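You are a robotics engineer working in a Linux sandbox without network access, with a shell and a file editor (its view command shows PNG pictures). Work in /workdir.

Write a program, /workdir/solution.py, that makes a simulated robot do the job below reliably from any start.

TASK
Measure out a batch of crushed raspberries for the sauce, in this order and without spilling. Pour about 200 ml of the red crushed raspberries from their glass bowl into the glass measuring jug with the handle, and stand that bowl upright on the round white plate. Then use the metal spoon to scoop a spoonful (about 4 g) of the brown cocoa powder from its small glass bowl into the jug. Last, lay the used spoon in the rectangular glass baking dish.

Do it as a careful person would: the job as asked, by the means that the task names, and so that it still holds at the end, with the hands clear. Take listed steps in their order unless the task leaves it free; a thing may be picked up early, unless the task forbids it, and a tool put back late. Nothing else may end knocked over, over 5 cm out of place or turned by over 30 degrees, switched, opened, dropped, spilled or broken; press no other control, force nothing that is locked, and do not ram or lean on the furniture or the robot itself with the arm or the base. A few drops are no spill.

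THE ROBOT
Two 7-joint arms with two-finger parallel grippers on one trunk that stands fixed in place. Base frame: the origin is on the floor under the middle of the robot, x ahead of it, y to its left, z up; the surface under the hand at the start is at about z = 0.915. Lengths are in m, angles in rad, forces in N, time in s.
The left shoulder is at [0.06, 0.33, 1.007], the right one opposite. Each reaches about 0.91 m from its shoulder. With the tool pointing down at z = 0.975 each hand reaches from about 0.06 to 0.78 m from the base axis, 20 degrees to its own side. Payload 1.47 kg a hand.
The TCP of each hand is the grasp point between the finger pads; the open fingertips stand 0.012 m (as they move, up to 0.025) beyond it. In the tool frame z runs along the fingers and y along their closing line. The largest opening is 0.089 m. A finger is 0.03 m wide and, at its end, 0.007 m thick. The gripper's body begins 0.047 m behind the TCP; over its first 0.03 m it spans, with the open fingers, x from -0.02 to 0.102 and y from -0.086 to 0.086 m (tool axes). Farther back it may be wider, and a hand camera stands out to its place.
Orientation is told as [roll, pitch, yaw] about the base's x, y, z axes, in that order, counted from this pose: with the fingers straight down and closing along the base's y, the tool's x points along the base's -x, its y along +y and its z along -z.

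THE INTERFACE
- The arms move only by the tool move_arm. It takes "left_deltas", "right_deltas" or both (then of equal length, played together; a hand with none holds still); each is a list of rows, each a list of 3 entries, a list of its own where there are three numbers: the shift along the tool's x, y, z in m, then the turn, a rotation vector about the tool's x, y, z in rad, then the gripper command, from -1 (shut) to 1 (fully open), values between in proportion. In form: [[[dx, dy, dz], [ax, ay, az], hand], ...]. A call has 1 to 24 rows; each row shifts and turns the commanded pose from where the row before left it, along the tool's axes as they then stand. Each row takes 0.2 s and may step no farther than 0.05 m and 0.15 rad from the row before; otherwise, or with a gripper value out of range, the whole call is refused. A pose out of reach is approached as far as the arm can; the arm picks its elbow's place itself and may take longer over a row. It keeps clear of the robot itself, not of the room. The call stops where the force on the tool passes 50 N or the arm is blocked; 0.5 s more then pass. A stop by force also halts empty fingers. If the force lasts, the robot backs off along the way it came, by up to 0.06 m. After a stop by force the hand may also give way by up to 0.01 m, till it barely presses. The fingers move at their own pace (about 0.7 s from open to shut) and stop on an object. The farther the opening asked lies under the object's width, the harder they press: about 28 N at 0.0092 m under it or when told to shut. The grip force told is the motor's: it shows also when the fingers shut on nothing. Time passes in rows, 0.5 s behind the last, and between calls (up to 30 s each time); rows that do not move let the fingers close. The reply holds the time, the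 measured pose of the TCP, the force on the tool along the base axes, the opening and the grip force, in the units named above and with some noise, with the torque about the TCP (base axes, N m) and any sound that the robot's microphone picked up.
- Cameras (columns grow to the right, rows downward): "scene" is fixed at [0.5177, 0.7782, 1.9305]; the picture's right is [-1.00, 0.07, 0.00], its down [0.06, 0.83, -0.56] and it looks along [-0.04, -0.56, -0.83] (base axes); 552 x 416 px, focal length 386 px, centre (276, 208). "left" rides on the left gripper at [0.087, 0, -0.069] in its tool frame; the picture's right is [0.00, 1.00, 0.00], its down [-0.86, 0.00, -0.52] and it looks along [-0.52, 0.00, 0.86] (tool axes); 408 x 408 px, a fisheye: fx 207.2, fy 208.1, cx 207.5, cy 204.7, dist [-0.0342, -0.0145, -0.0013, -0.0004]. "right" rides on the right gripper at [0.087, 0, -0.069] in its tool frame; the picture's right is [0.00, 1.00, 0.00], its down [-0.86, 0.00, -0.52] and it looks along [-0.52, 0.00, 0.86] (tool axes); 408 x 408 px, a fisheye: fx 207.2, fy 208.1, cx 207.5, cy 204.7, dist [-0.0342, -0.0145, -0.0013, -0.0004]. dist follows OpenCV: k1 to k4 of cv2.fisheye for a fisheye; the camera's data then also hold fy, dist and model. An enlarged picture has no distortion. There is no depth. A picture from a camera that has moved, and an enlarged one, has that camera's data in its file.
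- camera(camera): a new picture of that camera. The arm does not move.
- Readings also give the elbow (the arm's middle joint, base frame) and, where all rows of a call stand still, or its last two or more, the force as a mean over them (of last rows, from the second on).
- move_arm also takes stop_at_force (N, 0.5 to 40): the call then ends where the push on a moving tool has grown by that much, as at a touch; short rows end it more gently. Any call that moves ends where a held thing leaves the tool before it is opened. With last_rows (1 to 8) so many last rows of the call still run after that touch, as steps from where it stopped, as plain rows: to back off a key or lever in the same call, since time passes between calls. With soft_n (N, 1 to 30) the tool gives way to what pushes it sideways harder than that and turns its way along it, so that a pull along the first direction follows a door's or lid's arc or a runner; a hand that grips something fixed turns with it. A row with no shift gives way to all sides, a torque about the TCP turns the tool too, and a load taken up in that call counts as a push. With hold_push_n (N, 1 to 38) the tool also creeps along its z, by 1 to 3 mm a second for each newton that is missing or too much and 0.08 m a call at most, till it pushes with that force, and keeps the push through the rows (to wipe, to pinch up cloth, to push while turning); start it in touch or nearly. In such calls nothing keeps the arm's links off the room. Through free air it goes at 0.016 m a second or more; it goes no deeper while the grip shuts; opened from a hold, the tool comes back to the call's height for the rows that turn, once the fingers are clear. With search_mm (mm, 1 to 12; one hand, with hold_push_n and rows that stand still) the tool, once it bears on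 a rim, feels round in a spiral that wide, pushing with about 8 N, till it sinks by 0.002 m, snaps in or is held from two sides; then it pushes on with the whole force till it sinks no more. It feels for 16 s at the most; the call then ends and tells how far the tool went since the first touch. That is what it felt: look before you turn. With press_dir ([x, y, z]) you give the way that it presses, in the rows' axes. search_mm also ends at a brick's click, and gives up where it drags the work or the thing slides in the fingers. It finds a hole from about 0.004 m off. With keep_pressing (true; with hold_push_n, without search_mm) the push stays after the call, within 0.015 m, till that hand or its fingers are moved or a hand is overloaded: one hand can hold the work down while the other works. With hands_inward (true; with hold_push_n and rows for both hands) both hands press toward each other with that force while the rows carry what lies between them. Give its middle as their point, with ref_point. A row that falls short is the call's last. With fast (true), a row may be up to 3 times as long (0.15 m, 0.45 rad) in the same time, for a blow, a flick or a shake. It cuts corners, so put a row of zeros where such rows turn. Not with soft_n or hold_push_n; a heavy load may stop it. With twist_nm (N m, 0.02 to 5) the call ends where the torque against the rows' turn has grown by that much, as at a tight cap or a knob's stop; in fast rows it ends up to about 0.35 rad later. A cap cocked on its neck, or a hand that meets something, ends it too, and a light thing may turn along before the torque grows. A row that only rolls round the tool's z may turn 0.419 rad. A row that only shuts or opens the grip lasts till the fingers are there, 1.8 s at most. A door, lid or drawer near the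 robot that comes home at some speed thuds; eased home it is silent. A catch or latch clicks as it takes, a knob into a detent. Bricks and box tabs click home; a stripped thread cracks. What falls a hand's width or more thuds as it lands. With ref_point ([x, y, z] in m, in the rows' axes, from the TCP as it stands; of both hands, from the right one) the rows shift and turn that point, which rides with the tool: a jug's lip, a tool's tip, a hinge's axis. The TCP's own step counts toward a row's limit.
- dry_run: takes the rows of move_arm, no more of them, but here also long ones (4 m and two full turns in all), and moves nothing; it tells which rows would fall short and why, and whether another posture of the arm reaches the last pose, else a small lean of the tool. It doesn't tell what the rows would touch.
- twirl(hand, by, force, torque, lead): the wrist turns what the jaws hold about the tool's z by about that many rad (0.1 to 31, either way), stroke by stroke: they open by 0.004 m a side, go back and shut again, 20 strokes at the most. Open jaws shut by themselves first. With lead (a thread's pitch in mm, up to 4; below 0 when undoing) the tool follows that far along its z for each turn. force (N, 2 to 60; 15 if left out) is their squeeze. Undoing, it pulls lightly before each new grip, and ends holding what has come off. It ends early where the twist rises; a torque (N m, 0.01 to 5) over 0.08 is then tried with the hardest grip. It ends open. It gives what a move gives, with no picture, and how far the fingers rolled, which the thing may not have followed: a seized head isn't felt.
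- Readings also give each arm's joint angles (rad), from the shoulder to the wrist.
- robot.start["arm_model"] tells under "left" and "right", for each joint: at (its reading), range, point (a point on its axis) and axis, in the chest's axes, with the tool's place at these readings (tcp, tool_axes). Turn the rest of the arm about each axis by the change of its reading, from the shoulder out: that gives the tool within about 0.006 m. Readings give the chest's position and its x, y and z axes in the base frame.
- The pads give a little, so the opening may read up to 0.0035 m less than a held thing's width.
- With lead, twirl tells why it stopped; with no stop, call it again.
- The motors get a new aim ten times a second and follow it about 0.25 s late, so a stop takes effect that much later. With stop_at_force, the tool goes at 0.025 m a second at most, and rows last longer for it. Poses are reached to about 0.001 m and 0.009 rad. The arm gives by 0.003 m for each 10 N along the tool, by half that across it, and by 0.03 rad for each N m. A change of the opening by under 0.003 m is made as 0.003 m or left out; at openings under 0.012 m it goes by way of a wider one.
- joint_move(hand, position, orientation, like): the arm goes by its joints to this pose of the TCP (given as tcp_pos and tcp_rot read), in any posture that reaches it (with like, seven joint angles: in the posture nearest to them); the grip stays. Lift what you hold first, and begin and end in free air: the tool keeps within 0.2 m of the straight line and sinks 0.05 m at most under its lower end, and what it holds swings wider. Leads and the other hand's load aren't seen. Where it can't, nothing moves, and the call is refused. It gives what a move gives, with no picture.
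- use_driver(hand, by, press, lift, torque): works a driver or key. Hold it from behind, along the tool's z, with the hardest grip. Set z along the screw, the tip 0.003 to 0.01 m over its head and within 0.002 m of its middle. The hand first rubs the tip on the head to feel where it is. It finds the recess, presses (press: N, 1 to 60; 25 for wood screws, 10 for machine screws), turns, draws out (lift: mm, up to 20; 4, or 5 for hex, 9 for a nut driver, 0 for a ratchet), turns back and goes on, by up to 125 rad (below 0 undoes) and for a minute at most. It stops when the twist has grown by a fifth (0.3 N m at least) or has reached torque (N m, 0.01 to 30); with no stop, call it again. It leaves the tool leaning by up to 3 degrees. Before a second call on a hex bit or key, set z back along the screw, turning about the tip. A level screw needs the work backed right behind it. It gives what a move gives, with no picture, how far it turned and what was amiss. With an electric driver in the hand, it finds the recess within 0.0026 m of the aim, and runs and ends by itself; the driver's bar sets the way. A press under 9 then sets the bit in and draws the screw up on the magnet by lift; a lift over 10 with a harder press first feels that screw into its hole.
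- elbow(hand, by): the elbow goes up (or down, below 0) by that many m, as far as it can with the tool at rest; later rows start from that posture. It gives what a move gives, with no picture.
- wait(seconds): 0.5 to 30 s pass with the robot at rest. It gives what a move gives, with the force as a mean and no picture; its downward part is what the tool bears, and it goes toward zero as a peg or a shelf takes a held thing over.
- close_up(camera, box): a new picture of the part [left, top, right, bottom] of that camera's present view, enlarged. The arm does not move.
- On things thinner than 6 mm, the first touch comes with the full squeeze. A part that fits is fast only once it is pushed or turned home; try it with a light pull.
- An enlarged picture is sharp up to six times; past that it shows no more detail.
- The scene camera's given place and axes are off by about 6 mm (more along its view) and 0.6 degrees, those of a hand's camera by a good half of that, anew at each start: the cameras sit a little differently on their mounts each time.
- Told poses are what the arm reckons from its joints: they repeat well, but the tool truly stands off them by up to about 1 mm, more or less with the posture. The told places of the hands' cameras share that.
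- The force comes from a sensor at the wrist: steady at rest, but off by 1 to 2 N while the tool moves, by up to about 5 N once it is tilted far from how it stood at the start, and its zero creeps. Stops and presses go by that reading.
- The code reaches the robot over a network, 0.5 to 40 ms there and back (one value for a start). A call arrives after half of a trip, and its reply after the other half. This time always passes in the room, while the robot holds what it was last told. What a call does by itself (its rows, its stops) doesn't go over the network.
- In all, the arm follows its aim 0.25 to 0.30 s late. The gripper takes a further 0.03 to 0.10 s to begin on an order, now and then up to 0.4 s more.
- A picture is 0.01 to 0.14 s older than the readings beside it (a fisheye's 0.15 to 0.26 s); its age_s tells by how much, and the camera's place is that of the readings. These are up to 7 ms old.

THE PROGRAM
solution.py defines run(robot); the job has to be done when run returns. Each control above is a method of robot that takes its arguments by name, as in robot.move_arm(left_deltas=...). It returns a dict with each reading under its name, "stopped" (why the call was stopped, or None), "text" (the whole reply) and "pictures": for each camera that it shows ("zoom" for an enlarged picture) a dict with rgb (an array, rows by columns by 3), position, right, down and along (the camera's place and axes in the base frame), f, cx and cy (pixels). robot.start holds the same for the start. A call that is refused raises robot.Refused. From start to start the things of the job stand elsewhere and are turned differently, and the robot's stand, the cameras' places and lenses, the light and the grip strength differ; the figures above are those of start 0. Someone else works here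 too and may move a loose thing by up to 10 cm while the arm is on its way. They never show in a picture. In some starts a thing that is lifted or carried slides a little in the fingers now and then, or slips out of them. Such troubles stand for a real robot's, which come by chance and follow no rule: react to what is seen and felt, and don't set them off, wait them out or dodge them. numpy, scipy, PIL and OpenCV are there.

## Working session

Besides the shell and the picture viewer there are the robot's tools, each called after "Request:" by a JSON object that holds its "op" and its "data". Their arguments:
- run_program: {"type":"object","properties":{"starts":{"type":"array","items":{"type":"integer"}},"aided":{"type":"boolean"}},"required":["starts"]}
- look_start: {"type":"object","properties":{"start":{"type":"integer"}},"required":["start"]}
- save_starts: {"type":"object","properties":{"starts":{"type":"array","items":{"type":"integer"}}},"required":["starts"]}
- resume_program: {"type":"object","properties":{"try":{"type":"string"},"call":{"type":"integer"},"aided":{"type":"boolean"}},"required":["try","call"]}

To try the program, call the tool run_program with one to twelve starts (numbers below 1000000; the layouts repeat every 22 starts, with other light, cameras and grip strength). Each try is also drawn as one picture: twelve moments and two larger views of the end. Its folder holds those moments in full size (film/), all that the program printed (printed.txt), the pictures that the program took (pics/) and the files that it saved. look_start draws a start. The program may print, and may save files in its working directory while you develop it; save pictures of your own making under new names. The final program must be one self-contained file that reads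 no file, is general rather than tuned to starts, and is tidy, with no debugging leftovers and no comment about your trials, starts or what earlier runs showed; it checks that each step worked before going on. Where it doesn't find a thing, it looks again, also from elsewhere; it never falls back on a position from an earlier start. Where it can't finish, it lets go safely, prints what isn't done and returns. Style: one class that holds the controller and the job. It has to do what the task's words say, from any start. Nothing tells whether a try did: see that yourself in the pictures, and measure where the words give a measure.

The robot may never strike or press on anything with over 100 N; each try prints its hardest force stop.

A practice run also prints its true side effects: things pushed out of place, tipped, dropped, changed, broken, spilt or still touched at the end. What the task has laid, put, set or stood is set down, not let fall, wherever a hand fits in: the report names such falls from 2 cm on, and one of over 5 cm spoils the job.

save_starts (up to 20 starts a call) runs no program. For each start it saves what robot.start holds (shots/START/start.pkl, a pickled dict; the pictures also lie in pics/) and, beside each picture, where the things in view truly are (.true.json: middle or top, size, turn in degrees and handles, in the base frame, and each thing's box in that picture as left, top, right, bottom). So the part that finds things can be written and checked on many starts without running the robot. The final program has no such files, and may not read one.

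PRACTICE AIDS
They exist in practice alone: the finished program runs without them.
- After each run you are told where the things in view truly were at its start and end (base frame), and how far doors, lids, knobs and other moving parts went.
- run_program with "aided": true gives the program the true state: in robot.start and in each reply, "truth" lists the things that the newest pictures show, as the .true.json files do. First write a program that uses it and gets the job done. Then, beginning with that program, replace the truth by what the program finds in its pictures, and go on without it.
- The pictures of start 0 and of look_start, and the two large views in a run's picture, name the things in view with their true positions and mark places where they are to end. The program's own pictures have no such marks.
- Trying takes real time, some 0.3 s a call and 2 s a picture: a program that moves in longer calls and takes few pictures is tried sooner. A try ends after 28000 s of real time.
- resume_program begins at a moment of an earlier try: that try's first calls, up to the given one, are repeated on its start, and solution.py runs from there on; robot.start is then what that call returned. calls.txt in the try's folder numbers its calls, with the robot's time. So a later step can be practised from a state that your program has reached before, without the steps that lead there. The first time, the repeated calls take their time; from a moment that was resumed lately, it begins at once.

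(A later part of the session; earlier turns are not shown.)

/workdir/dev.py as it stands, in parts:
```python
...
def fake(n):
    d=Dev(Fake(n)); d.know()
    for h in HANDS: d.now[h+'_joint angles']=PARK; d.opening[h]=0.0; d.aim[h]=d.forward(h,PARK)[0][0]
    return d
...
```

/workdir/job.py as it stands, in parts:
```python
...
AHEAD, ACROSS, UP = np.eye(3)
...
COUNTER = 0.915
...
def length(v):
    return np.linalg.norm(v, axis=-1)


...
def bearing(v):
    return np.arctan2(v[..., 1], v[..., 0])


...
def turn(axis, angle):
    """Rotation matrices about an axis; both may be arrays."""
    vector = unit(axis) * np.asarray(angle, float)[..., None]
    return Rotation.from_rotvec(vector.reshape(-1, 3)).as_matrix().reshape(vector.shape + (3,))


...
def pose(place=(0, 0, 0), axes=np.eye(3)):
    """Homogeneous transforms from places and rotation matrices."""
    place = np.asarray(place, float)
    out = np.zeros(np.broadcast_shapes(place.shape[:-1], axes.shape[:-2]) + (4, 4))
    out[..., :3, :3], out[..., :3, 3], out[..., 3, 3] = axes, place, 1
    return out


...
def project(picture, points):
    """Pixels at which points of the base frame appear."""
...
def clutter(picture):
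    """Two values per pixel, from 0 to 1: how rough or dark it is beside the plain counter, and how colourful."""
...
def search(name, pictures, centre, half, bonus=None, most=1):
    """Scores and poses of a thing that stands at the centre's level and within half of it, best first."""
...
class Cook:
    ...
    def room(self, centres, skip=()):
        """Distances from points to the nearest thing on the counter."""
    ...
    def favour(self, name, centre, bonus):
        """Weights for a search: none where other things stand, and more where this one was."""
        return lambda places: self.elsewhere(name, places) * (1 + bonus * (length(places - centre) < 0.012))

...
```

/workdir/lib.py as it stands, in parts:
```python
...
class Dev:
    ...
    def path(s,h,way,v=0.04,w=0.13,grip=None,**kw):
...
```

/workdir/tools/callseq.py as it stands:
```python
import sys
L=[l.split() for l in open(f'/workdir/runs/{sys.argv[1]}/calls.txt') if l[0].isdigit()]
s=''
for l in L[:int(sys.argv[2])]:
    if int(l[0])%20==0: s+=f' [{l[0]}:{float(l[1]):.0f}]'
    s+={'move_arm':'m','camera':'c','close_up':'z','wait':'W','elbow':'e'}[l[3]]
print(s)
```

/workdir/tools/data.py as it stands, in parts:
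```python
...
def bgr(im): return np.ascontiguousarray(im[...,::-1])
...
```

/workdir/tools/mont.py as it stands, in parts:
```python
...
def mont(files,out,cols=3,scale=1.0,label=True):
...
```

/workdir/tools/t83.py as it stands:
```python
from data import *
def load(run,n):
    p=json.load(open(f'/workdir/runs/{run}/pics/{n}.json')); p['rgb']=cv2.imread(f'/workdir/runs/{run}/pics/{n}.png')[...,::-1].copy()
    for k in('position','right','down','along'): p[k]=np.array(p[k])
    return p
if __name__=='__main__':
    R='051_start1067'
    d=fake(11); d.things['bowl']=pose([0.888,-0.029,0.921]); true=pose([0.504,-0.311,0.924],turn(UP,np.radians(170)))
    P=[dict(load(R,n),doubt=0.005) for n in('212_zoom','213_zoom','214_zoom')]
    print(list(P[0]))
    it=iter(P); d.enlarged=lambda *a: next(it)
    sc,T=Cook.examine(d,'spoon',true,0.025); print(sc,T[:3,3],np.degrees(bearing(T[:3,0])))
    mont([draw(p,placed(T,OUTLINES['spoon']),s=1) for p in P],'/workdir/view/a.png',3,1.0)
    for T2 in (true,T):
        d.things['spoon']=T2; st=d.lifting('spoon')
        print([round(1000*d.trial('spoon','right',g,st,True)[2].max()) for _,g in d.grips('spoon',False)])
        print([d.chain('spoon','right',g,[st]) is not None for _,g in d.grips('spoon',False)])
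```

```bash
cd /workdir/tools; cat mont.py data.py | head -120; cat ../runs/056_start1104/printed.txt; cat > t90.py <<'E'
from t83 import *
R='056_start1104'
P=[load(R,n) for n in('006_left','012_right','020_left','028_right','029_scene','070_left','071_zoom','072_zoom','073_right','074_zoom','093_zoom','095_zoom')]
true=pose([0.45,0.55,0.915],turn(UP,0.))
mont([p['rgb'] for p in P],'/workdir/view/a.png',4,1.0)
E
python t90.py
```

```text
import cv2,numpy as np,sys
def mont(files,out,cols=3,scale=1.0,label=True):
    ims=[]
    for f in files:
        im=cv2.imread(f) if isinstance(f,str) else f
        if scale!=1: im=cv2.resize(im,None,fx=scale,fy=scale,interpolation=cv2.INTER_CUBIC if scale>1 else cv2.INTER_AREA)
        else: im=im.copy()
        if label and isinstance(f,str): cv2.putText(im,f.split('/')[-1][:-4],(3,14),0,0.5,(0,255,255),1)
        ims.append(im)
    h=max(i.shape[0] for i in ims); w=max(i.shape[1] for i in ims)
    ims=[cv2.copyMakeBorder(i,0,h-i.shape[0],0,w-i.shape[1],0) for i in ims]
    while len(ims)%cols: ims.append(np.zeros_like(ims[0]))
    cv2.imwrite(out,np.vstack([np.hstack(ims[i:i+cols]) for i in range(0,len(ims),cols)]))
if __name__=='__main__':
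    mont(sys.argv[3:],'/workdir/view/a.png',int(sys.argv[1]),float(sys.argv[2]))
import sys,pickle,json,glob
sys.path.insert(0,'/workdir'); sys.path.insert(0,'/workdir/tools')
from dev import *
from mont import mont
NAMES=dict(bowl='empty glass bowl',jug='glass measuring jug',cocoa='small bowl of cocoa',plate='side plate',dish='glass baking dish',spoon='spoon')
def tposes(tr):
    o={}
    for k,n in NAMES.items():
        t=tr.get(n)
        if t is None or 'foot_top_z' not in t: continue
        c=np.array(t['centre']); a=np.radians(t['yaw'])
        if k!='spoon': c[2]=t['foot_top_z'][0]
        if k=='jug': c=c+heading(a)*0.027
        o[k]=pose(c,turn(UP,a))
    return o
def log(run):
    if os.path.exists(f'/workdir/runs/{run}/log.pkl'): return pickle.load(open(f'/workdir/runs/{run}/log.pkl','rb'))
    out=[]
    with open(f'/workdir/runs/{run}/log.stream','rb') as f:
        while True:
            try: out.append(pickle.load(f))
            except EOFError: return out
def shot(n):
    f=Fake(n); tr={t['name']:t for t in f.start['truth'] if 'foot_top_z' in t}
    return f.start,tposes(tr)
def ortho(pic,T,z,hx,hy,res):
    x,y=np.meshgrid(np.arange(-hx,hx,res),-np.arange(-hy,hy,res))
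    u=project(pic,moved(T,np.stack([x,y,z+0*x],-1).reshape(-1,3))).reshape(x.shape+(2,)).astype(np.float32)
    return cv2.remap(pic['rgb'],u[...,0],u[...,1],cv2.INTER_LINEAR)
def bgr(im): return np.ascontiguousarray(im[...,::-1])
def draw(pic,outl,im=None,s=3,col=(0,255,0)):
    if im is None: im=cv2.resize(bgr(pic['rgb']),None,fx=s,fy=s,interpolation=cv2.INTER_CUBIC)
    for a in np.clip(project(pic,outl).mean(1),-99,2000): cv2.circle(im,tuple(int(v) for v in (a*s-0.5)*16),16,col,-1,cv2.LINE_AA,4)
    return im
def toolof(st,h): return Cook.tool(type('x',(),dict(now=st))(),h)
def mount(p,T,spread=[.002,.002,.003]+[.004]*3):
    C=camera_pose(p)
    shape=lambda c: placed(C@np.linalg.inv(nudge(c))@np.linalg.inv(C)@T,FINGER_EDGES)
    return fit([p],shape,spread,blur=0)
def corrected(p,c):
    C=camera_pose(p)@nudge(c); return dict(p,position=C[:3,3],right=C[:3,0],down=C[:3,1],along=C[:3,2])
Stopped: not found: dish. Not done: finding the things, pouring the raspberries, standing the bowl on the plate, adding the cocoa, laying the spoon in the dish.
```

View /workdir/view/a.png

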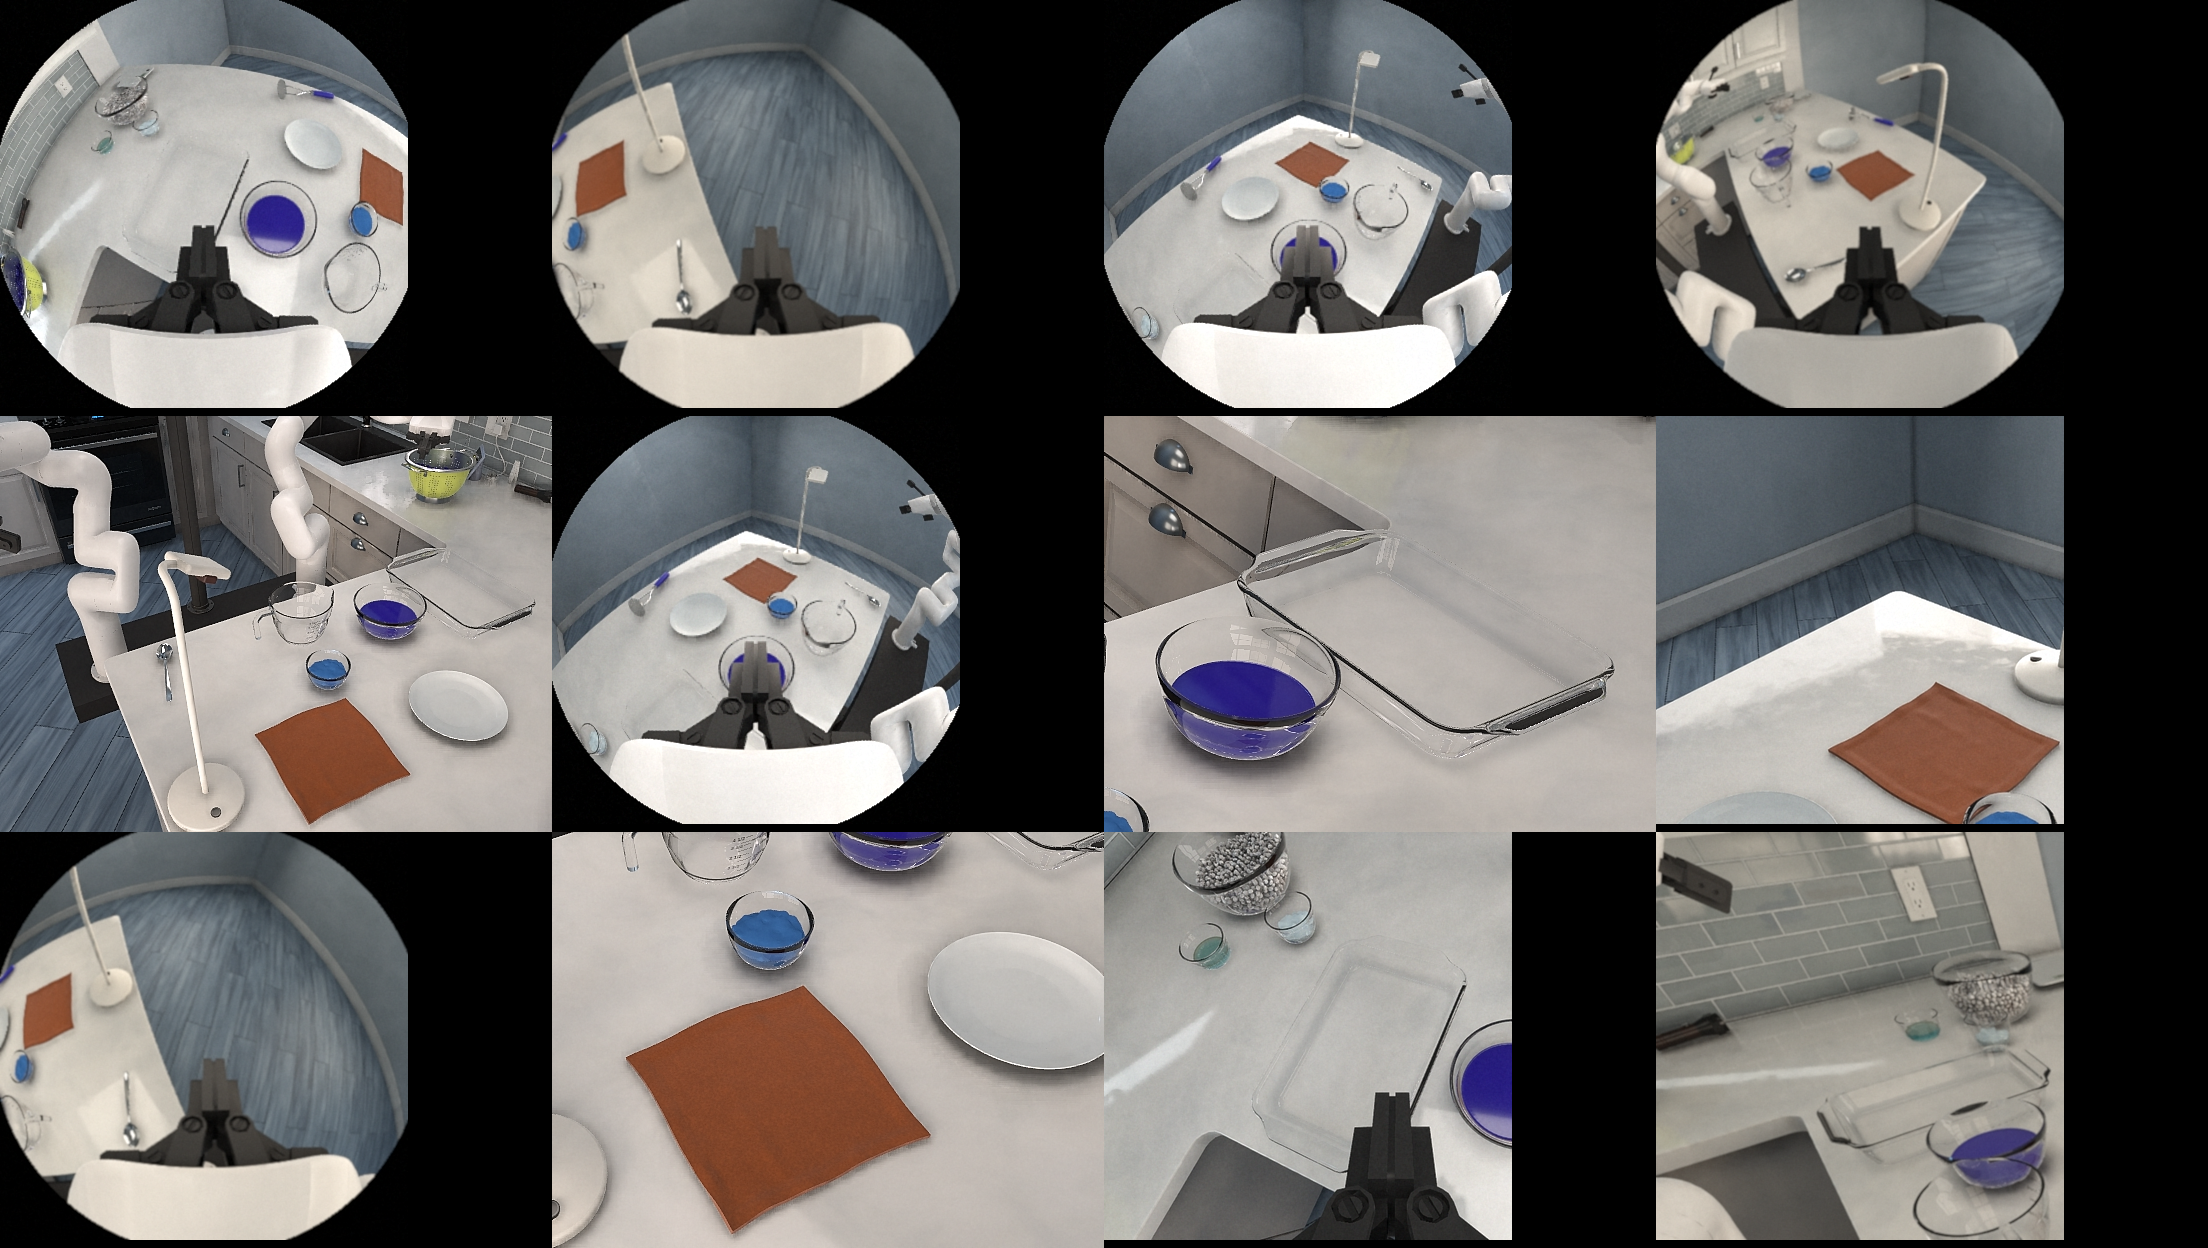

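```bash
cd /workdir/tools; cat ../dev.py | head -120; cat > t90.py <<'E'
from t83 import *
R='056_start1104'
true=pose([0.45,0.55,0.915],turn(UP,0.))
d=fake(4); 
print({k:v[:3,3].round(3) for k,v in d.things.items()})
d.things.pop('dish')
for names in (('070_left','071_zoom'),('093_zoom','095_zoom','096_zoom'),('108_zoom','110_right','111_zoom'),('157_left','158_zoom','159_zoom')):
    P=[dict(load(R,n)) for n in names]
    for p in P: p['doubt']=0.011 if p['position'][2]>1.7 else 0.005
    print(names,[p['position'].round(2) for p in P])
    for Q in [P]+[[p] for p in P]:
        sc,T=search('dish',Q,true[:3,3],0.025,d.favour('dish',true[:3,3],0.2))[0]
        print('  ',round(sc,2),T[:3,3].round(3),np.degrees(bearing(T[:3,0])).round())
E
python t90.py
```

```text
import sys,pickle,time,os
from job import *
np.set_printoptions(precision=4,suppress=True,linewidth=200)
T0=time.time()
class Dev(Cook):
    def __init__(s,robot):
        if 'arm_model' not in robot.start: robot.start['arm_model']=pickle.load(open('/workdir/shots/0/start.pkl','rb'))['arm_model']
        if not set(CAMERAS)<=set(robot.start.get('pictures') or {}): robot.start['pictures']={c:robot.camera(camera=c)['pictures'][c] for c in CAMERAS}
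        super().__init__(robot); s.log=[]; s.tr={}; s.note(robot.start)
    WALL=6500
    keep=staticmethod(lambda tag: True)
    def note(s,r):
        for t in r.get('truth',[]) or []: s.tr[t['name']]=t
    def call(s,c,**a):
        if time.time()-T0>s.WALL: raise KeyboardInterrupt
        t=time.time()
        try: r=super().call(c,**a)
        except s.robot.Refused as e: print('REFUSED',c,e); raise
        s.note(r); print(c,getattr(s,'tag',''),s.now['clock'],round(time.time()-t,1),file=open('wall.txt','a'))
        if r.get('stopped'): s.debug('   STOP',c,r['stopped'][:130])
        for k,p in (r.get('pictures') or {}).items() if s.keep(getattr(s,'tag','')) else ():
            s.put(dict(tag=getattr(s,'tag',''),cam=a.get('camera'),kind=k,pic=p,truth=dict(s.tr),state={k:v for k,v in s.now.items() if k not in('pictures','text','truth','arm_model')}))
        return r
    def truth(s,n):
        for k,t in s.tr.items():
            if n in k: return t
    def know(s):
        for k,n in dict(bowl='empty glass',jug='jug',cocoa='cocoa',plate='plate',dish='dish',spoon='spoon').items():
            t=s.truth(n if n!='dish' else 'baking dish')
            if t is None: continue
            c=np.array(t['centre']); c[2]=t['foot_top_z'][0]; a=np.radians(t['yaw'])
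            if k=='jug': c=c+heading(a)*0.027
            s.things[k]=pose(c,turn(UP,a))
    def say(s,h,tag=''):
        l=s.now; T=s.tool(h); A=s.aim[h]
        print(f"{tag} t={l['clock']} {h} p={T[:3,3]} err={((T-A)[:3,3]*1000).round(1)} F={l[h+'_force']} mF={l.get(h+'_mean force')} T={l[h+'_torque']} w={l[h+'_gripper_width']} gf={l[h+'_gripper_force']} q={l[h+'_joint angles']}")
    def cam(s,c,tag=''):
        s.tag=tag; return s.call('camera',camera=c)['pictures'][c]
    def camdata(s,c):
        if c=='scene':
            if not hasattr(s,'scene_'): s.scene_=(s.robot.start.get('pictures') or {}).get('scene') or s.cam('scene')
            return s.scene_
        T=s.tool(c); A=T[:3,:3]@LENS_AXES
        return dict(position=moved(T,LENS),right=A[:,0],down=A[:,1],along=A[:,2],f=207.2,fy=208.1,cx=207.5,cy=204.7,dist=[-0.0342,-0.0145,-0.0013,-0.0004],model='fisheye')
    def zoom(s,c,P,rad,tag=''):
        s.tag=tag
        cd=s.camdata(c); P=np.array(P,float); u=project(cd,P); k=cd['f']*rad/np.linalg.norm(P-cd['position'])
        W,H=(552,416) if c=='scene' else (408,408)
        box=[int(max(0,u[0]-k)),int(max(0,u[1]-k)),int(min(W,u[0]+k)),int(min(H,u[1]+k))]
        return s.call('close_up',camera=c,box=box)['pictures']['zoom']
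    def debug(s,*a): print(f"[{s.now['clock']:.0f}]",*a,file=open('debug.txt','a'))
    def true(s,k):
        t=s.tr.get(dict(bowl='empty glass bowl',jug='glass measuring jug',cocoa='small bowl of cocoa',plate='side plate',dish='glass baking dish',spoon='spoon').get(k))
        if k=='lamp' and s.tr: return s.lamp_truth()
        if t is None: return None
        c=np.array(t['centre']); a=np.radians(t['yaw'])
        if k!='spoon': c[2]=t['foot_top_z'][0]
        if k=='jug': c=c+heading(a)*0.027
        return pose(c,turn(UP,a))
    def err(s,k,T=None):
        t=s.true(k); T=s.things[k] if T is None else T
        if t is None: return ''
        dy=np.degrees(wrap(bearing(T[:3,0])-bearing(t[:3,0])))
        return f"{k}:{((T-t)[:3,3]*1000).round().astype(int).tolist()}"+(f"y{(dy+90)%180-90 if k=='dish' else dy:.0f}" if k in('jug','dish','spoon','lamp') else '')
    def true3(s,k):
        t=s.tr.get(dict(bowl='empty glass bowl',spoon='spoon')[k])
        if t is None: return ''
        T=s.in_hand(); c=moved(T,[0,0,0.0395 if k=='bowl' else 0])
        return f"err={((c-t['centre'])*1000).round(1)} tilt est {np.degrees(np.arccos(np.clip(T[2,2],-1,1))):.1f} true {t['tilt']}"
    def examine(s,name,guess,half):
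        s.tag='ex_'+name; r=super().examine(name,guess,half)
        s.debug('  examine',name,half,round(float(r[0]),2),s.err(name,r[1]),'shift',(length((r[1]-guess)[:3,3])*1000).round()); return r
    def confirm(s,name):
        s.tag='cf_'+name; r=super().confirm(name); s.debug('  confirm',name,r,s.err(name)); return r
    def look_in_hand(s):
        s.tag='ih_'+s.held; g=s.grip; super().look_in_hand(); c=g@np.linalg.inv(s.grip)
        s.debug('  in hand',s.held,s.true3(s.held),'turned',np.degrees(turn_vector(s.grip[:3,:3]@s.first_grip[:3,:3].T)).round(0),'slid',((s.grip-s.first_grip)[:3,3]*1000).round(),'w',s.now[s.hand+'_gripper_width'])
    def contents(s,n,c):
        s.tag='L'+n; r=super().contents(n,c); s.debug('  contents',n,np.round(r),'kept',np.round(s.kept)); return r
    def recover(s): s.debug("RECOVER",getattr(s,"why","")); super().recover()
    def persist(s,step):
        def f():
            try: return step()
            except Exception as e: s.why=repr(e); s.debug('TROUBLE',s.why); raise
        s.debug('STEP',step.__name__,'wall',round(time.time()-T0)); r=super().persist(f)
        if step.__name__=='pour' and s.fills: s.debug('  poured',np.round(s.fill()-s.kept),'fill',round(s.fill()),'kept',np.round(s.kept))
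        if step.__name__=='survey': s.debug(*[s.err(k) for k in s.things])
        return r
    def look_round(s): s.tag='round'; super().look_round()
    def pick_up(s,name,hand,grip,thing,posture):
        s.debug('pick',name,hand,'tool z',(grip[:3,2]).round(2),'x',grip[:3,0].round(2),'yaw',np.degrees(bearing(thing[:3,0])).round()); super().pick_up(name,hand,grip,thing,posture)
        s.debug('  picked',s.held,s.now[hand+'_gripper_width'],s.now[hand+'_gripper_force'],s.held and s.true3(name))
    def put_down(s,way):
        n=s.held; s.debug('put',n,way[-1][:3,3],np.degrees(bearing(way[-1][:3,0])).round()); super().put_down(way); s.debug('  put done',s.err(n))
    def takers(s,*a):
        t=time.process_time(); r=super().takers(*a); s.debug('takers',[(round(float(c),1),h,g[:3,2].round(2).tolist(),len(st)) for c,h,g,st in r],f'{time.process_time()-t:.1f}s'); return r
    def bring(s,target,*a):
        s.debug('bring',target); r=super().bring(target,*a); s.debug('  way',r); return r
    def free_spots(s,r):
        o=super().free_spots(r); s.debug('  spots',len(o),o[:4].round(3).tolist()); return o
    def travel(s,hand,goal):
        r=super().travel(hand,goal)
        if not r or np.abs(s.joints(hand)-goal).max()>0.7: s.debug('  travel',hand,r,(s.joints(hand)-goal).round(2))
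        return r
    def put(s,e):
        e['mount']=s.mount.get(e['cam']); e['own']=dict(things=dict(s.things),held=s.held,hand=s.hand,grip=s.grip,aim=dict(s.aim),opening=dict(s.opening))
        with open('log.stream','ab') as f: pickle.dump(e,f)
    def save(s): s.debug('END wall',round(time.time()-T0),'cpu',round(time.process_time()))
    def spoonful(s):
        s.tag='brown'; r=super().spoonful(); s.debug('  spoonful',round(float(r),2),'depth',round(float(s.depth),4),'cocoa',round(float(s.cocoa),2)); return r
    def reach(self, hand, goals, preference=0.0):
        """Go to the best of these tool poses; gives its index, or None."""
        goals = np.reshape(goals, (-1, 4, 4))
        q, miss = self.postures(hand, goals)
        merit = self.merit(hand, q, miss)
        score = np.minimum(merit, 0.04) + preference - 0.002 * np.abs(q - self.joints(hand)).max(1)
        for i in np.argsort(-np.where(merit > 0.005, score, -1))[:3]:
            if merit[i] > 0.005 and self.travel(hand, q[i]):
                return i
        return None
{'bowl': array([0.458, 0.311, 0.915]), 'jug': array([0.38 , 0.1  , 0.915]), 'cocoa': array([0.55 , 0.07 , 0.915]), 'plate': array([0.757, 0.259, 0.915]), 'dish': array([0.45 , 0.55 , 0.915]), 'spoon': array([ 0.348, -0.242,  0.924]), 'lamp': array([ 0.7  , -0.284,  0.915])}
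('070_left', '071_zoom') [array([0.31, 0.49, 1.42]), array([ 1.21, -0.41,  1.71])]
   0.35 [0.441 0.544 0.915] 0.0
   0.0 [0.426 0.526 0.915] 0.0
   0.35 [0.441 0.544 0.915] 0.0
('093_zoom', '095_zoom', '096_zoom') [array([0.3 , 0.35, 1.42]), array([ 0.31, -0.49,  1.42]), array([ 1.21, -0.41,  1.71])]
   1.04 [0.45  0.547 0.915] 0.0
   0.4 [0.45  0.556 0.915] 0.0
   0.47 [0.45  0.541 0.915] 0.0
   0.35 [0.441 0.544 0.915] 0.0
('108_zoom', '110_right', '111_zoom') [array([0.25, 0.48, 1.42]), array([ 0.25, -0.48,  1.42]), array([ 1.21, -0.41,  1.71])]
   0.81 [0.447 0.553 0.915] 0.0
   0.47 [0.45  0.553 0.915] 0.0
   0.0 [0.426 0.526 0.915] 0.0
   0.35 [0.441 0.544 0.915] 0.0
('157_left', '158_zoom', '159_zoom') [array([0.31, 0.49, 1.42]), array([ 0.31, -0.49,  1.42]), array([ 1.21, -0.41,  1.71])]
   0.75 [0.447 0.541 0.915] 0.0
   0.0 [0.426 0.526 0.915] 0.0
   0.43 [0.45  0.541 0.915] 0.0
   0.34 [0.441 0.544 0.915] 0.0
```

```bash
cd /workdir/tools; nproc; cat > t91.py <<'E'
from t83 import *
from multiprocessing import Pool
def one(R):
    n=int(R.split('start')[1]); d=fake(n%22); true=d.things.pop('dish'); d.things.pop('spoon')
    fs=sorted(os.path.basename(f)[:-4] for f in glob.glob(f'/workdir/runs/{R}/pics/*.png'))
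    fs=[f for f in fs if not f.startswith('000')]
    k=next(i for i,f in enumerate(fs) if 'scene' in f)
    V=[load(R,f) for f in fs[:k+1]]
    for p in V: p['doubt']=0.011 if p['position'][2]>1.6 else 0.005; p['opening']=0 if p.get('model')=='fisheye' else None
    c=np.array([0.5,-0.05,COUNTER])
    F=search('dish',V,c,0.7,d.favour('dish',c,0),4)
    return R,n%22,len(V),[(round(float(s),2),int(1000*length((T-true)[:2,3]))) for s,T in F]
if __name__=='__main__':
    Rs=[os.path.basename(r) for r in sorted(glob.glob('/workdir/runs/05[16]_*')+glob.glob('/workdir/runs/040_*'))]
    with Pool(4) as p:
        for r in p.imap(one,Rs): print(*r,flush=True)
E
time python t91.py
```

```text
2
040_start1012 0 5 [(0.91, 14), (0.82, 873), (0.49, 923), (0.46, 521)]
040_start1014 2 5 [(0.75, 8), (0.69, 748), (0.53, 832), (0.5, 708)]
040_start1016 4 5 [(0.82, 10), (0.63, 777), (0.53, 447), (0.44, 873)]
040_start1017 5 5 [(1.33, 11), (0.72, 878), (0.5, 43), (0.5, 781)]
040_start1020 8 5 [(0.98, 5), (0.62, 872), (0.62, 945), (0.44, 46)]
040_start1021 9 5 [(1.39, 4), (0.79, 797), (0.66, 61), (0.63, 841)]
040_start1022 10 5 [(1.56, 6), (0.92, 53), (0.5, 118), (0.49, 508)]
040_start1023 11 5 [(0.96, 9), (0.7, 908), (0.64, 855), (0.6, 955)]
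040_start1028 16 5 [(1.07, 12), (0.84, 814), (0.58, 853), (0.53, 309)]
040_start1030 18 5 [(1.28, 12), (0.88, 935), (0.6, 988), (0.55, 44)]
040_start1031 19 5 [(1.29, 7), (0.83, 771), (0.58, 821), (0.53, 46)]
040_start1032 20 5 [(1.23, 1), (0.75, 822), (0.57, 766), (0.49, 868)]
051_start1057 1 5 [(1.25, 5), (0.8, 914), (0.59, 955), (0.52, 513)]
051_start1059 3 5 [(1.24, 2), (0.65, 733), (0.54, 789), (0.48, 353)]
051_start1062 6 5 [(1.21, 5), (0.74, 776), (0.59, 725), (0.46, 810)]
051_start1063 7 5 [(0.87, 25), (0.57, 808), (0.56, 733), (0.46, 422)]
051_start1067 11 5 [(0.96, 10), (0.83, 918), (0.57, 875), (0.5, 963)]
051_start1068 12 5 [(1.24, 8), (0.82, 839), (0.55, 899), (0.53, 454)]
051_start1069 13 5 [(1.18, 1), (0.89, 815), (0.65, 862), (0.54, 51)]
051_start1070 14 5 [(1.47, 11), (0.83, 810), (0.59, 856), (0.55, 58)]
051_start1071 15 5 [(1.26, 8), (0.68, 707), (0.58, 751), (0.53, 318)]
051_start1072 16 5 [(1.26, 7), (0.81, 809), (0.67, 850), (0.58, 451)]
051_start1073 17 5 [(1.28, 5), (0.82, 833), (0.48, 737), (0.42, 86)]
051_start1075 19 5 [(1.4, 4), (0.75, 773), (0.57, 821), (0.53, 414)]
056_start1100 0 5 [(1.16, 7), (0.81, 847), (0.51, 510), (0.49, 924)]
056_start1101 1 5 [(1.13, 13), (0.78, 911), (0.6, 957), (0.58, 62)]
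056_start1102 2 5 [(1.12, 7), (0.71, 756), (0.59, 840), (0.45, 694)]
056_start1103 3 5 [(1.36, 2), (0.7, 721), (0.52, 354), (0.49, 766)]
056_start1104 4 5 [(0.61, 37), (0.59, 451), (0.53, 789), (0.49, 877)]
056_start1105 5 5 [(1.63, 11), (0.82, 877), (0.59, 52), (0.57, 834)]
056_start1106 6 5 [(1.15, 11), (0.97, 773), (0.54, 820), (0.53, 733)]
056_start1107 7 5 [(1.74, 5), (0.61, 47), (0.61, 780), (0.6, 850)]
056_start1108 8 5 [(1.2, 6), (1.03, 923), (0.8, 968), (0.72, 742)]
056_start1109 9 5 [(1.46, 10), (0.88, 61), (0.58, 832), (0.57, 775)]
056_start1110 10 5 [(1.98, 4), (0.76, 50), (0.54, 50), (0.47, 504)]
056_start1111 11 5 [(1.06, 3), (0.63, 883), (0.61, 966), (0.5, 48)]
real	1m2.347s
user	1m59.559s
sys	0m2.119s
```

```bash
cd /workdir; python tools/callseq.py 056_start1111 270; sed -n 1,8p runs/056_start1111/calls.txt; awk '$1>=225 && $1<=262' runs/056_start1111/calls.txt | cut -c1-200; ls runs/056_start1111/film; ls runs/056_start1111/pics | grep png | awk -F_ '$1>=205 && $1<=275' | tr '\n' ' '
```

```text
mmemcmmemcmemememcm [20:36]ememcczzzzzzzzzzzzzz [40:45]zzzzzzzzcccmmemccmcm [60:67]mmmmcmmczczcmzczmmWW [80:90]WczzmWWWczzmcmmcmmmm [100:119]mcmmcccmmememcmcmmmm [120:152]mcmmczczccWcmmcmmmmm [140:176]cmmmmcccmmemcmcmmmmm [160:210]cmemeczczcmmmmmcmmec [180:239]ccmmcmcmmmmmmzmzmmmm [200:272]mczczmmcccmmcmcmmmmm [220:296]mzmczmmzzmmmmzzzmmcz [240:328]zmmmzzzmmemWmemememc [260:374]mememcmemem
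1 5.5 s move_arm
2 8.0 s move_arm
3 10.0 s elbow
4 10.9 s move_arm
5 10.9 s camera
6 16.3 s move_arm
7 17.2 s move_arm
8 18.2 s elbow
225 305.7 s move_arm
226 309.9 s move_arm
227 309.9 s close_up
228 309.9 s close_up
229 315.2 s move_arm
230 316.8 s move_arm
231 322.1 s move_arm
232 324.8 s move_arm
233 324.8 s close_up
234 324.8 s close_up
235 324.9 s close_up
236 326.9 s move_arm
237 328.2 s move_arm
238 328.2 s camera
239 328.2 s close_up
240 328.3 s close_up
241 333.8 s move_arm
242 335.9 s move_arm
243 339.8 s move_arm
244 339.8 s close_up
245 339.9 s close_up
246 342.1 s close_up
247 348.0 s move_arm
248 349.2 s move_arm
249 350.5 s elbow
250 352.5 s move_arm
251 353.5 s wait
252 358.9 s move_arm
253 360.2 s elbow
254 364.4 s move_arm
255 365.8 s elbow
256 366.7 s move_arm
257 368.5 s elbow
258 369.4 s move_arm
259 369.4 s camera
260 373.6 s move_arm
261 375.0 s elbow
262 376.2 s move_arm
00_0s.png
01_41s.png
02_92s.png
03_173s.png
04_252s.png
05_394s.png
06_515s.png
07_594s.png
08_683s.png
09_818s.png
10_938s.png
11_1032s.png
207_left.png 208_right.png 209_scene.png 212_right.png 214_right.png 222_zoom.png 224_zoom.png 231_right.png 232_zoom.png 233_right.png 234_zoom.png 237_left.png 238_right.png 239_scene.png 242_right.png 244_right.png 252_zoom.png 254_right.png 255_zoom.png 258_zoom.png 259_zoom.png 265_zoom.png 266_zoom.png 267_zoom.png 270_right.png 271_zoom.png 272_zoom.png 
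```

```bash
cd /workdir; ls runs/056_start1111/pics | grep png | awk -F_ '$1>=270 && $1<=345' | tr '\n' ' '; cat runs/056_start1111/printed.txt; python tools/mont.py 3 1.0 runs/056_start1111/film/04_252s.png runs/056_start1111/film/05_394s.png runs/056_start1111/film/11_1032s.png $(ls runs/056_start1111/pics/*.png | awk -F/ '{split($4,a,"_"); if (a[1]>=273) print}' | head -12)
```

```text
270_right.png 271_zoom.png 272_zoom.png 277_zoom.png 278_zoom.png 279_zoom.png 293_left.png 300_right.png 308_left.png 317_right.png 318_scene.png 319_zoom.png 320_zoom.png 321_zoom.png 322_zoom.png 323_zoom.png 324_zoom.png 325_zoom.png 326_zoom.png 327_zoom.png 328_zoom.png 329_zoom.png 330_zoom.png 332_left.png 338_right.png 339_scene.png 340_zoom.png 341_right.png 342_zoom.png 343_zoom.png 344_zoom.png 345_zoom.png Stopped: not found: spoon. Not done: laying the spoon in the dish.
```

View /workdir/view/a.png

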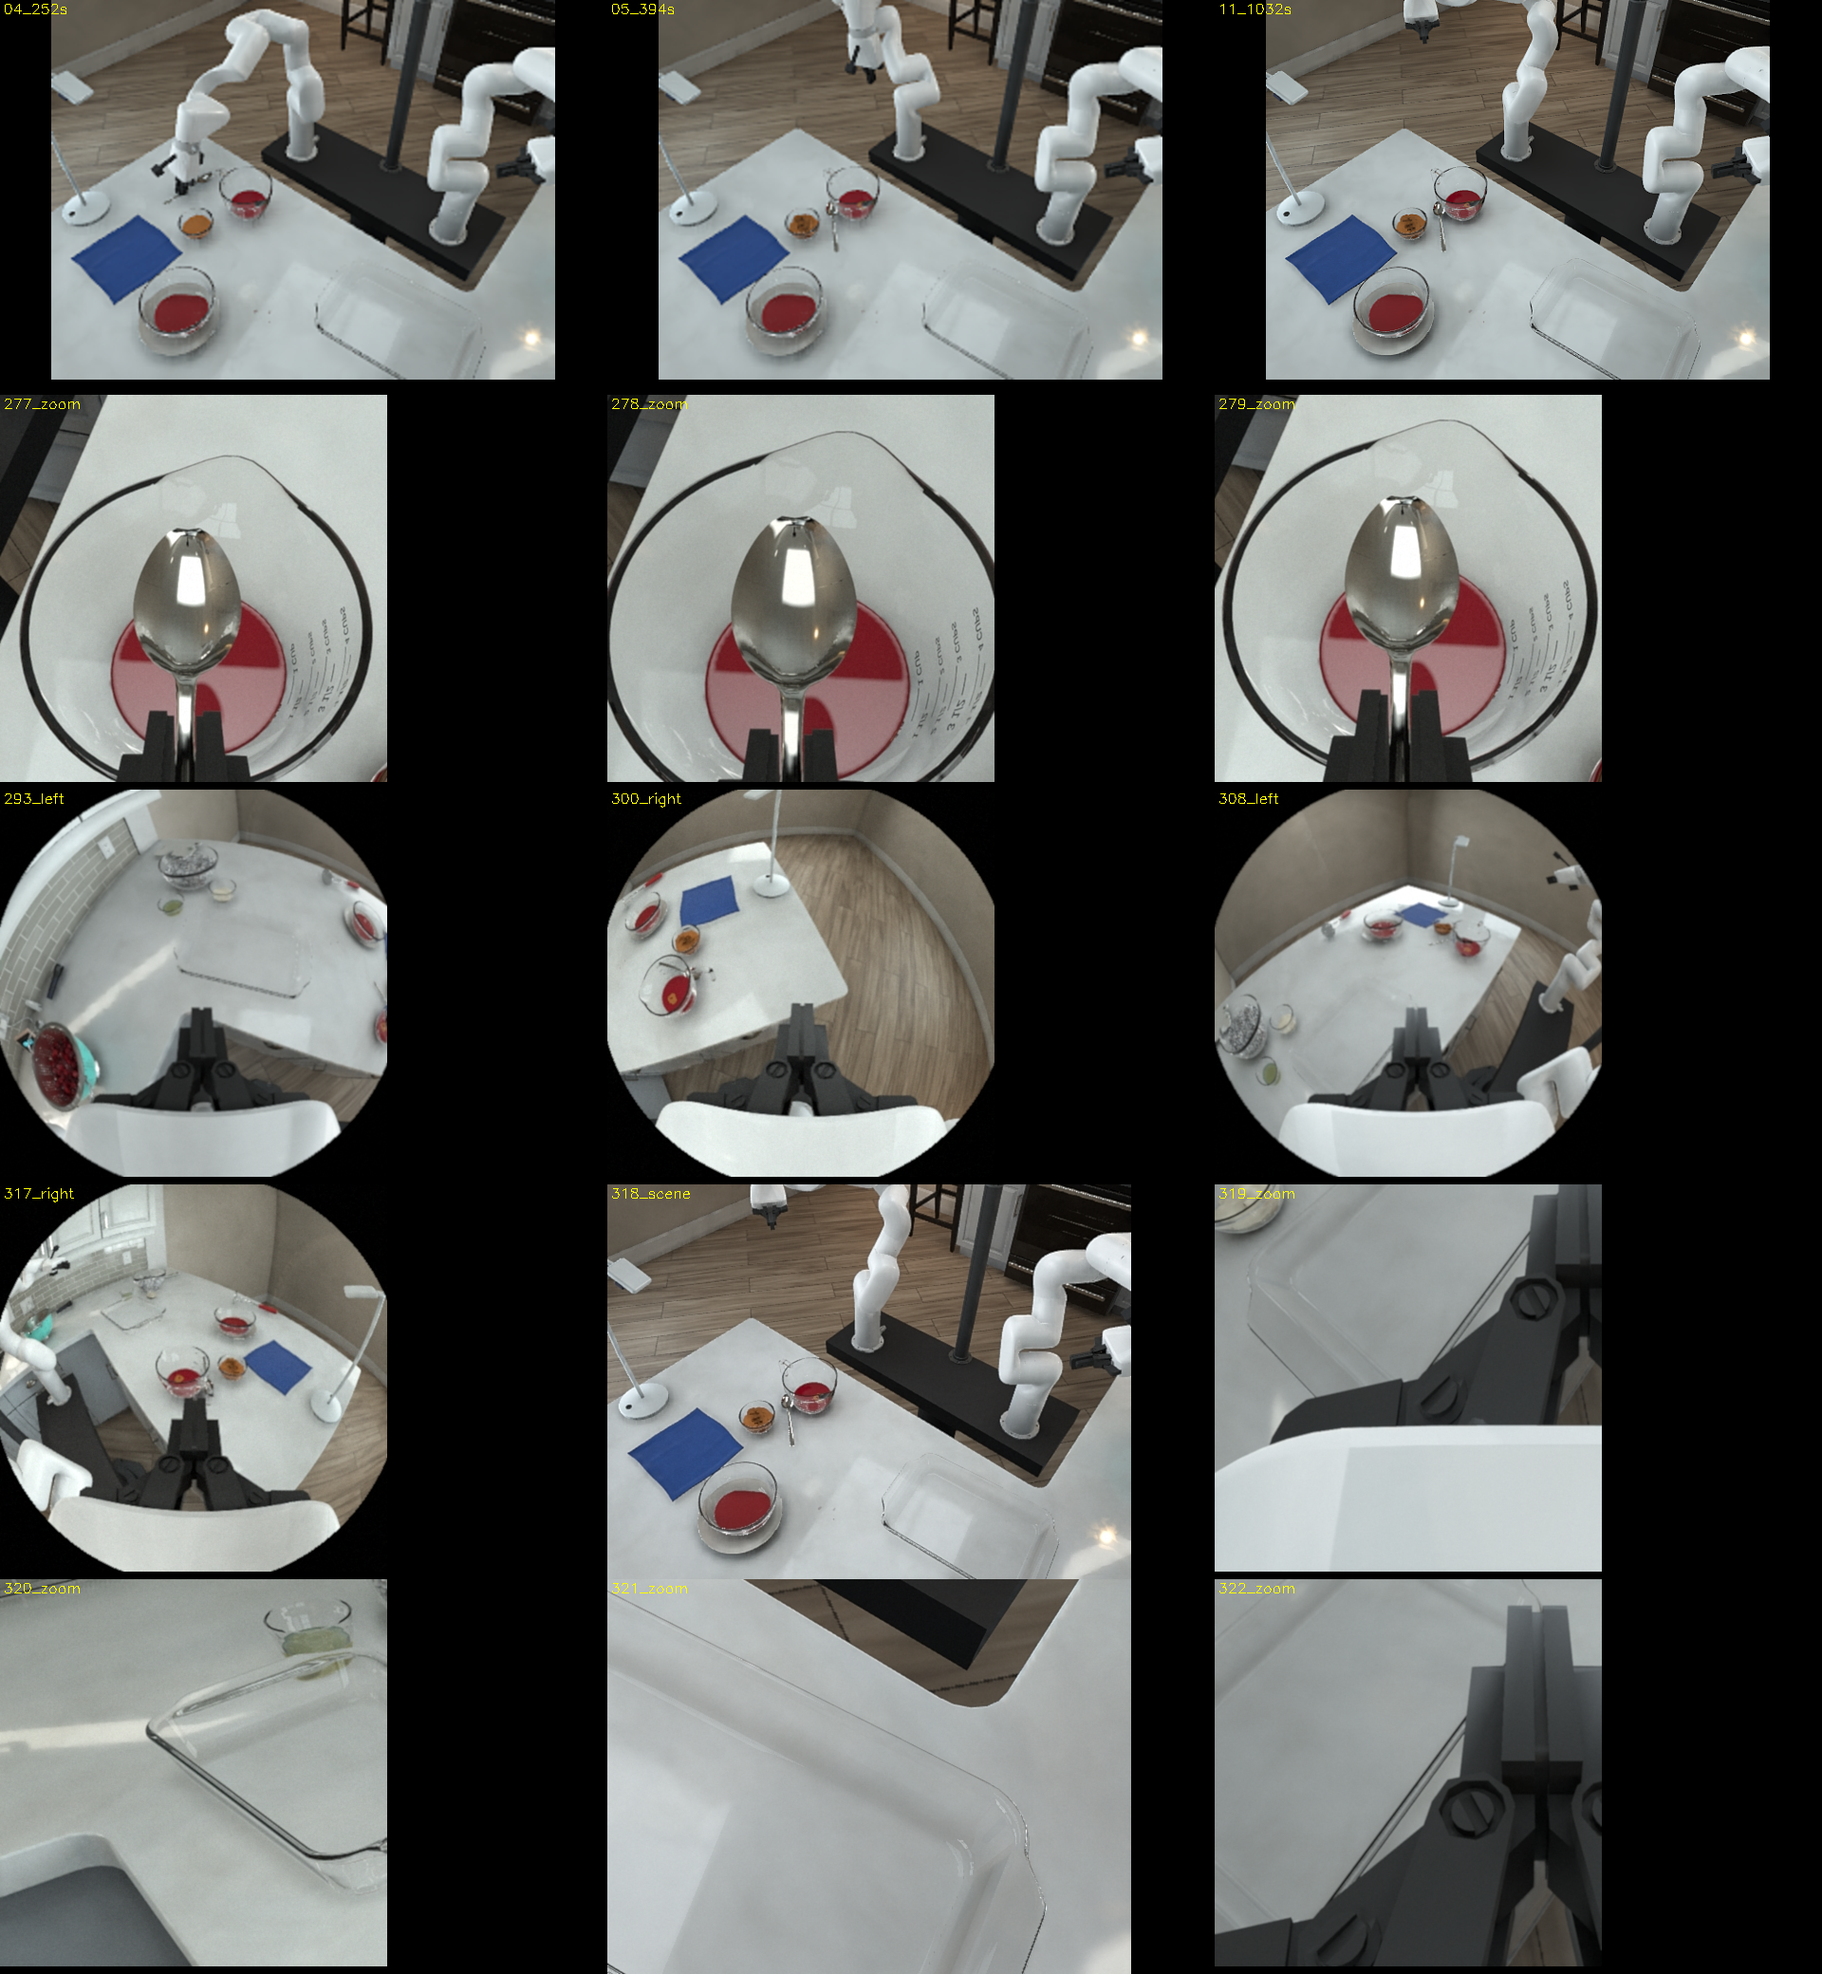

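```bash
cd /workdir/tools; cat > t92.py <<'E'
from t83 import *
R='056_start1111'
d=fake(11); d.things.pop('spoon'); d.things['bowl']=d.things['plate']@pose([0,0,0.006])
print({k:v[:3,3].round(3).tolist() for k,v in d.things.items()})
fs=sorted(os.path.basename(f)[:-4] for f in glob.glob(f'/workdir/runs/{R}/pics/*.png'))
fs=[f for f in fs if 293<=int(f[:3] if f[3]=='_' else f[:4])<=420]
print(fs)
V=[load(R,f) for f in ('293_left','300_right','308_left','317_right','318_scene')]
for p in V: p['doubt']=0.004 if p['position'][2]>1.6 else 0.005; p['opening']=0 if p.get('model')=='fisheye' else None
c=np.array([0.5,-0.05,COUNTER+0.009]); true=np.array([0.623,-0.152,0.924])
print('room',d.room(true[None]))
F=search('spoon',V,c,0.7,d.favour('spoon',c,0),8)
print([(round(float(s),2),T[:2,3].round(3).tolist(),int(np.degrees(bearing(T[:3,0])))) for s,T in F])
for p in V:
    s,T=search('spoon',[p],true,0.03)[0]; print(round(float(s),2),T[:2,3].round(3),int(np.degrees(bearing(T[:3,0]))))
F=search('spoon',V[-1:],c,0.7,d.favour('spoon',c,0),8)
print([(round(float(s),2),T[:2,3].round(3).tolist(),int(np.degrees(bearing(T[:3,0])))) for s,T in F])
p=V[-1]; u=project(p,true).astype(int)
im=cv2.resize(bgr(p['rgb'])[u[1]-60:u[1]+60,u[0]-60:u[0]+60],None,fx=6,fy=6,interpolation=cv2.INTER_CUBIC)
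cl=cv2.resize((255*np.dstack([clutter(p),0*clutter(p)[...,0]])).astype(np.uint8)[u[1]-60:u[1]+60,u[0]-60:u[0]+60],None,fx=6,fy=6)
mont([im,cl],'/workdir/view/a.png',2,1.0)
E
python t92.py
```

```text
{'bowl': [0.905, -0.021, 0.921], 'jug': [0.53, -0.15, 0.915], 'cocoa': [0.689, -0.204, 0.915], 'plate': [0.905, -0.021, 0.915], 'dish': [0.588, 0.409, 0.915], 'lamp': [0.843, -0.534, 0.915]}
['293_left', '300_right', '308_left', '317_right', '318_scene', '319_zoom', '320_zoom', '321_zoom', '322_zoom', '323_zoom', '324_zoom', '325_zoom', '326_zoom', '327_zoom', '328_zoom', '329_zoom', '330_zoom', '332_left', '338_right', '339_scene', '340_zoom', '341_right', '342_zoom', '343_zoom', '344_zoom', '345_zoom', '351_left', '360_right', '361_scene', '362_zoom', '363_zoom', '364_zoom', '365_left', '366_zoom', '367_zoom', '368_zoom', '369_zoom', '370_zoom', '371_zoom', '372_zoom', '373_zoom', '376_left', '381_right', '382_scene', '383_zoom', '384_right', '385_zoom', '386_left', '387_zoom', '388_zoom', '389_zoom', '390_zoom', '391_left', '392_zoom', '393_zoom', '409_left', '415_right']
room [0.014]
[(0.54, [0.503, 0.394], -84), (0.5, [0.83, -0.62], 6), (0.48, [0.497, 0.448], 96), (0.45, [0.365, -0.071], -96), (0.44, [0.608, 0.649], -5), (0.43, [0.488, 0.556], 96), (0.42, [0.953, -0.548], 174), (0.39, [0.491, 0.505], -84)]
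0.0 [ 0.593 -0.182] 0
0.0 [ 0.593 -0.182] 0
0.0 [ 0.593 -0.182] 0
0.06 [ 0.638 -0.149] -126
0.11 [ 0.638 -0.14 ] -126
[(0.23, [0.599, -0.59], -5), (0.23, [0.728, -0.587], -174), (0.15, [0.932, -0.497], 126), (0.15, [0.857, -0.59], -5), (0.14, [0.713, -0.644], 138), (0.11, [0.638, -0.14], -126), (0.09, [0.71, 0.346], -90), (0.08, [0.836, -0.452], 6)]
```

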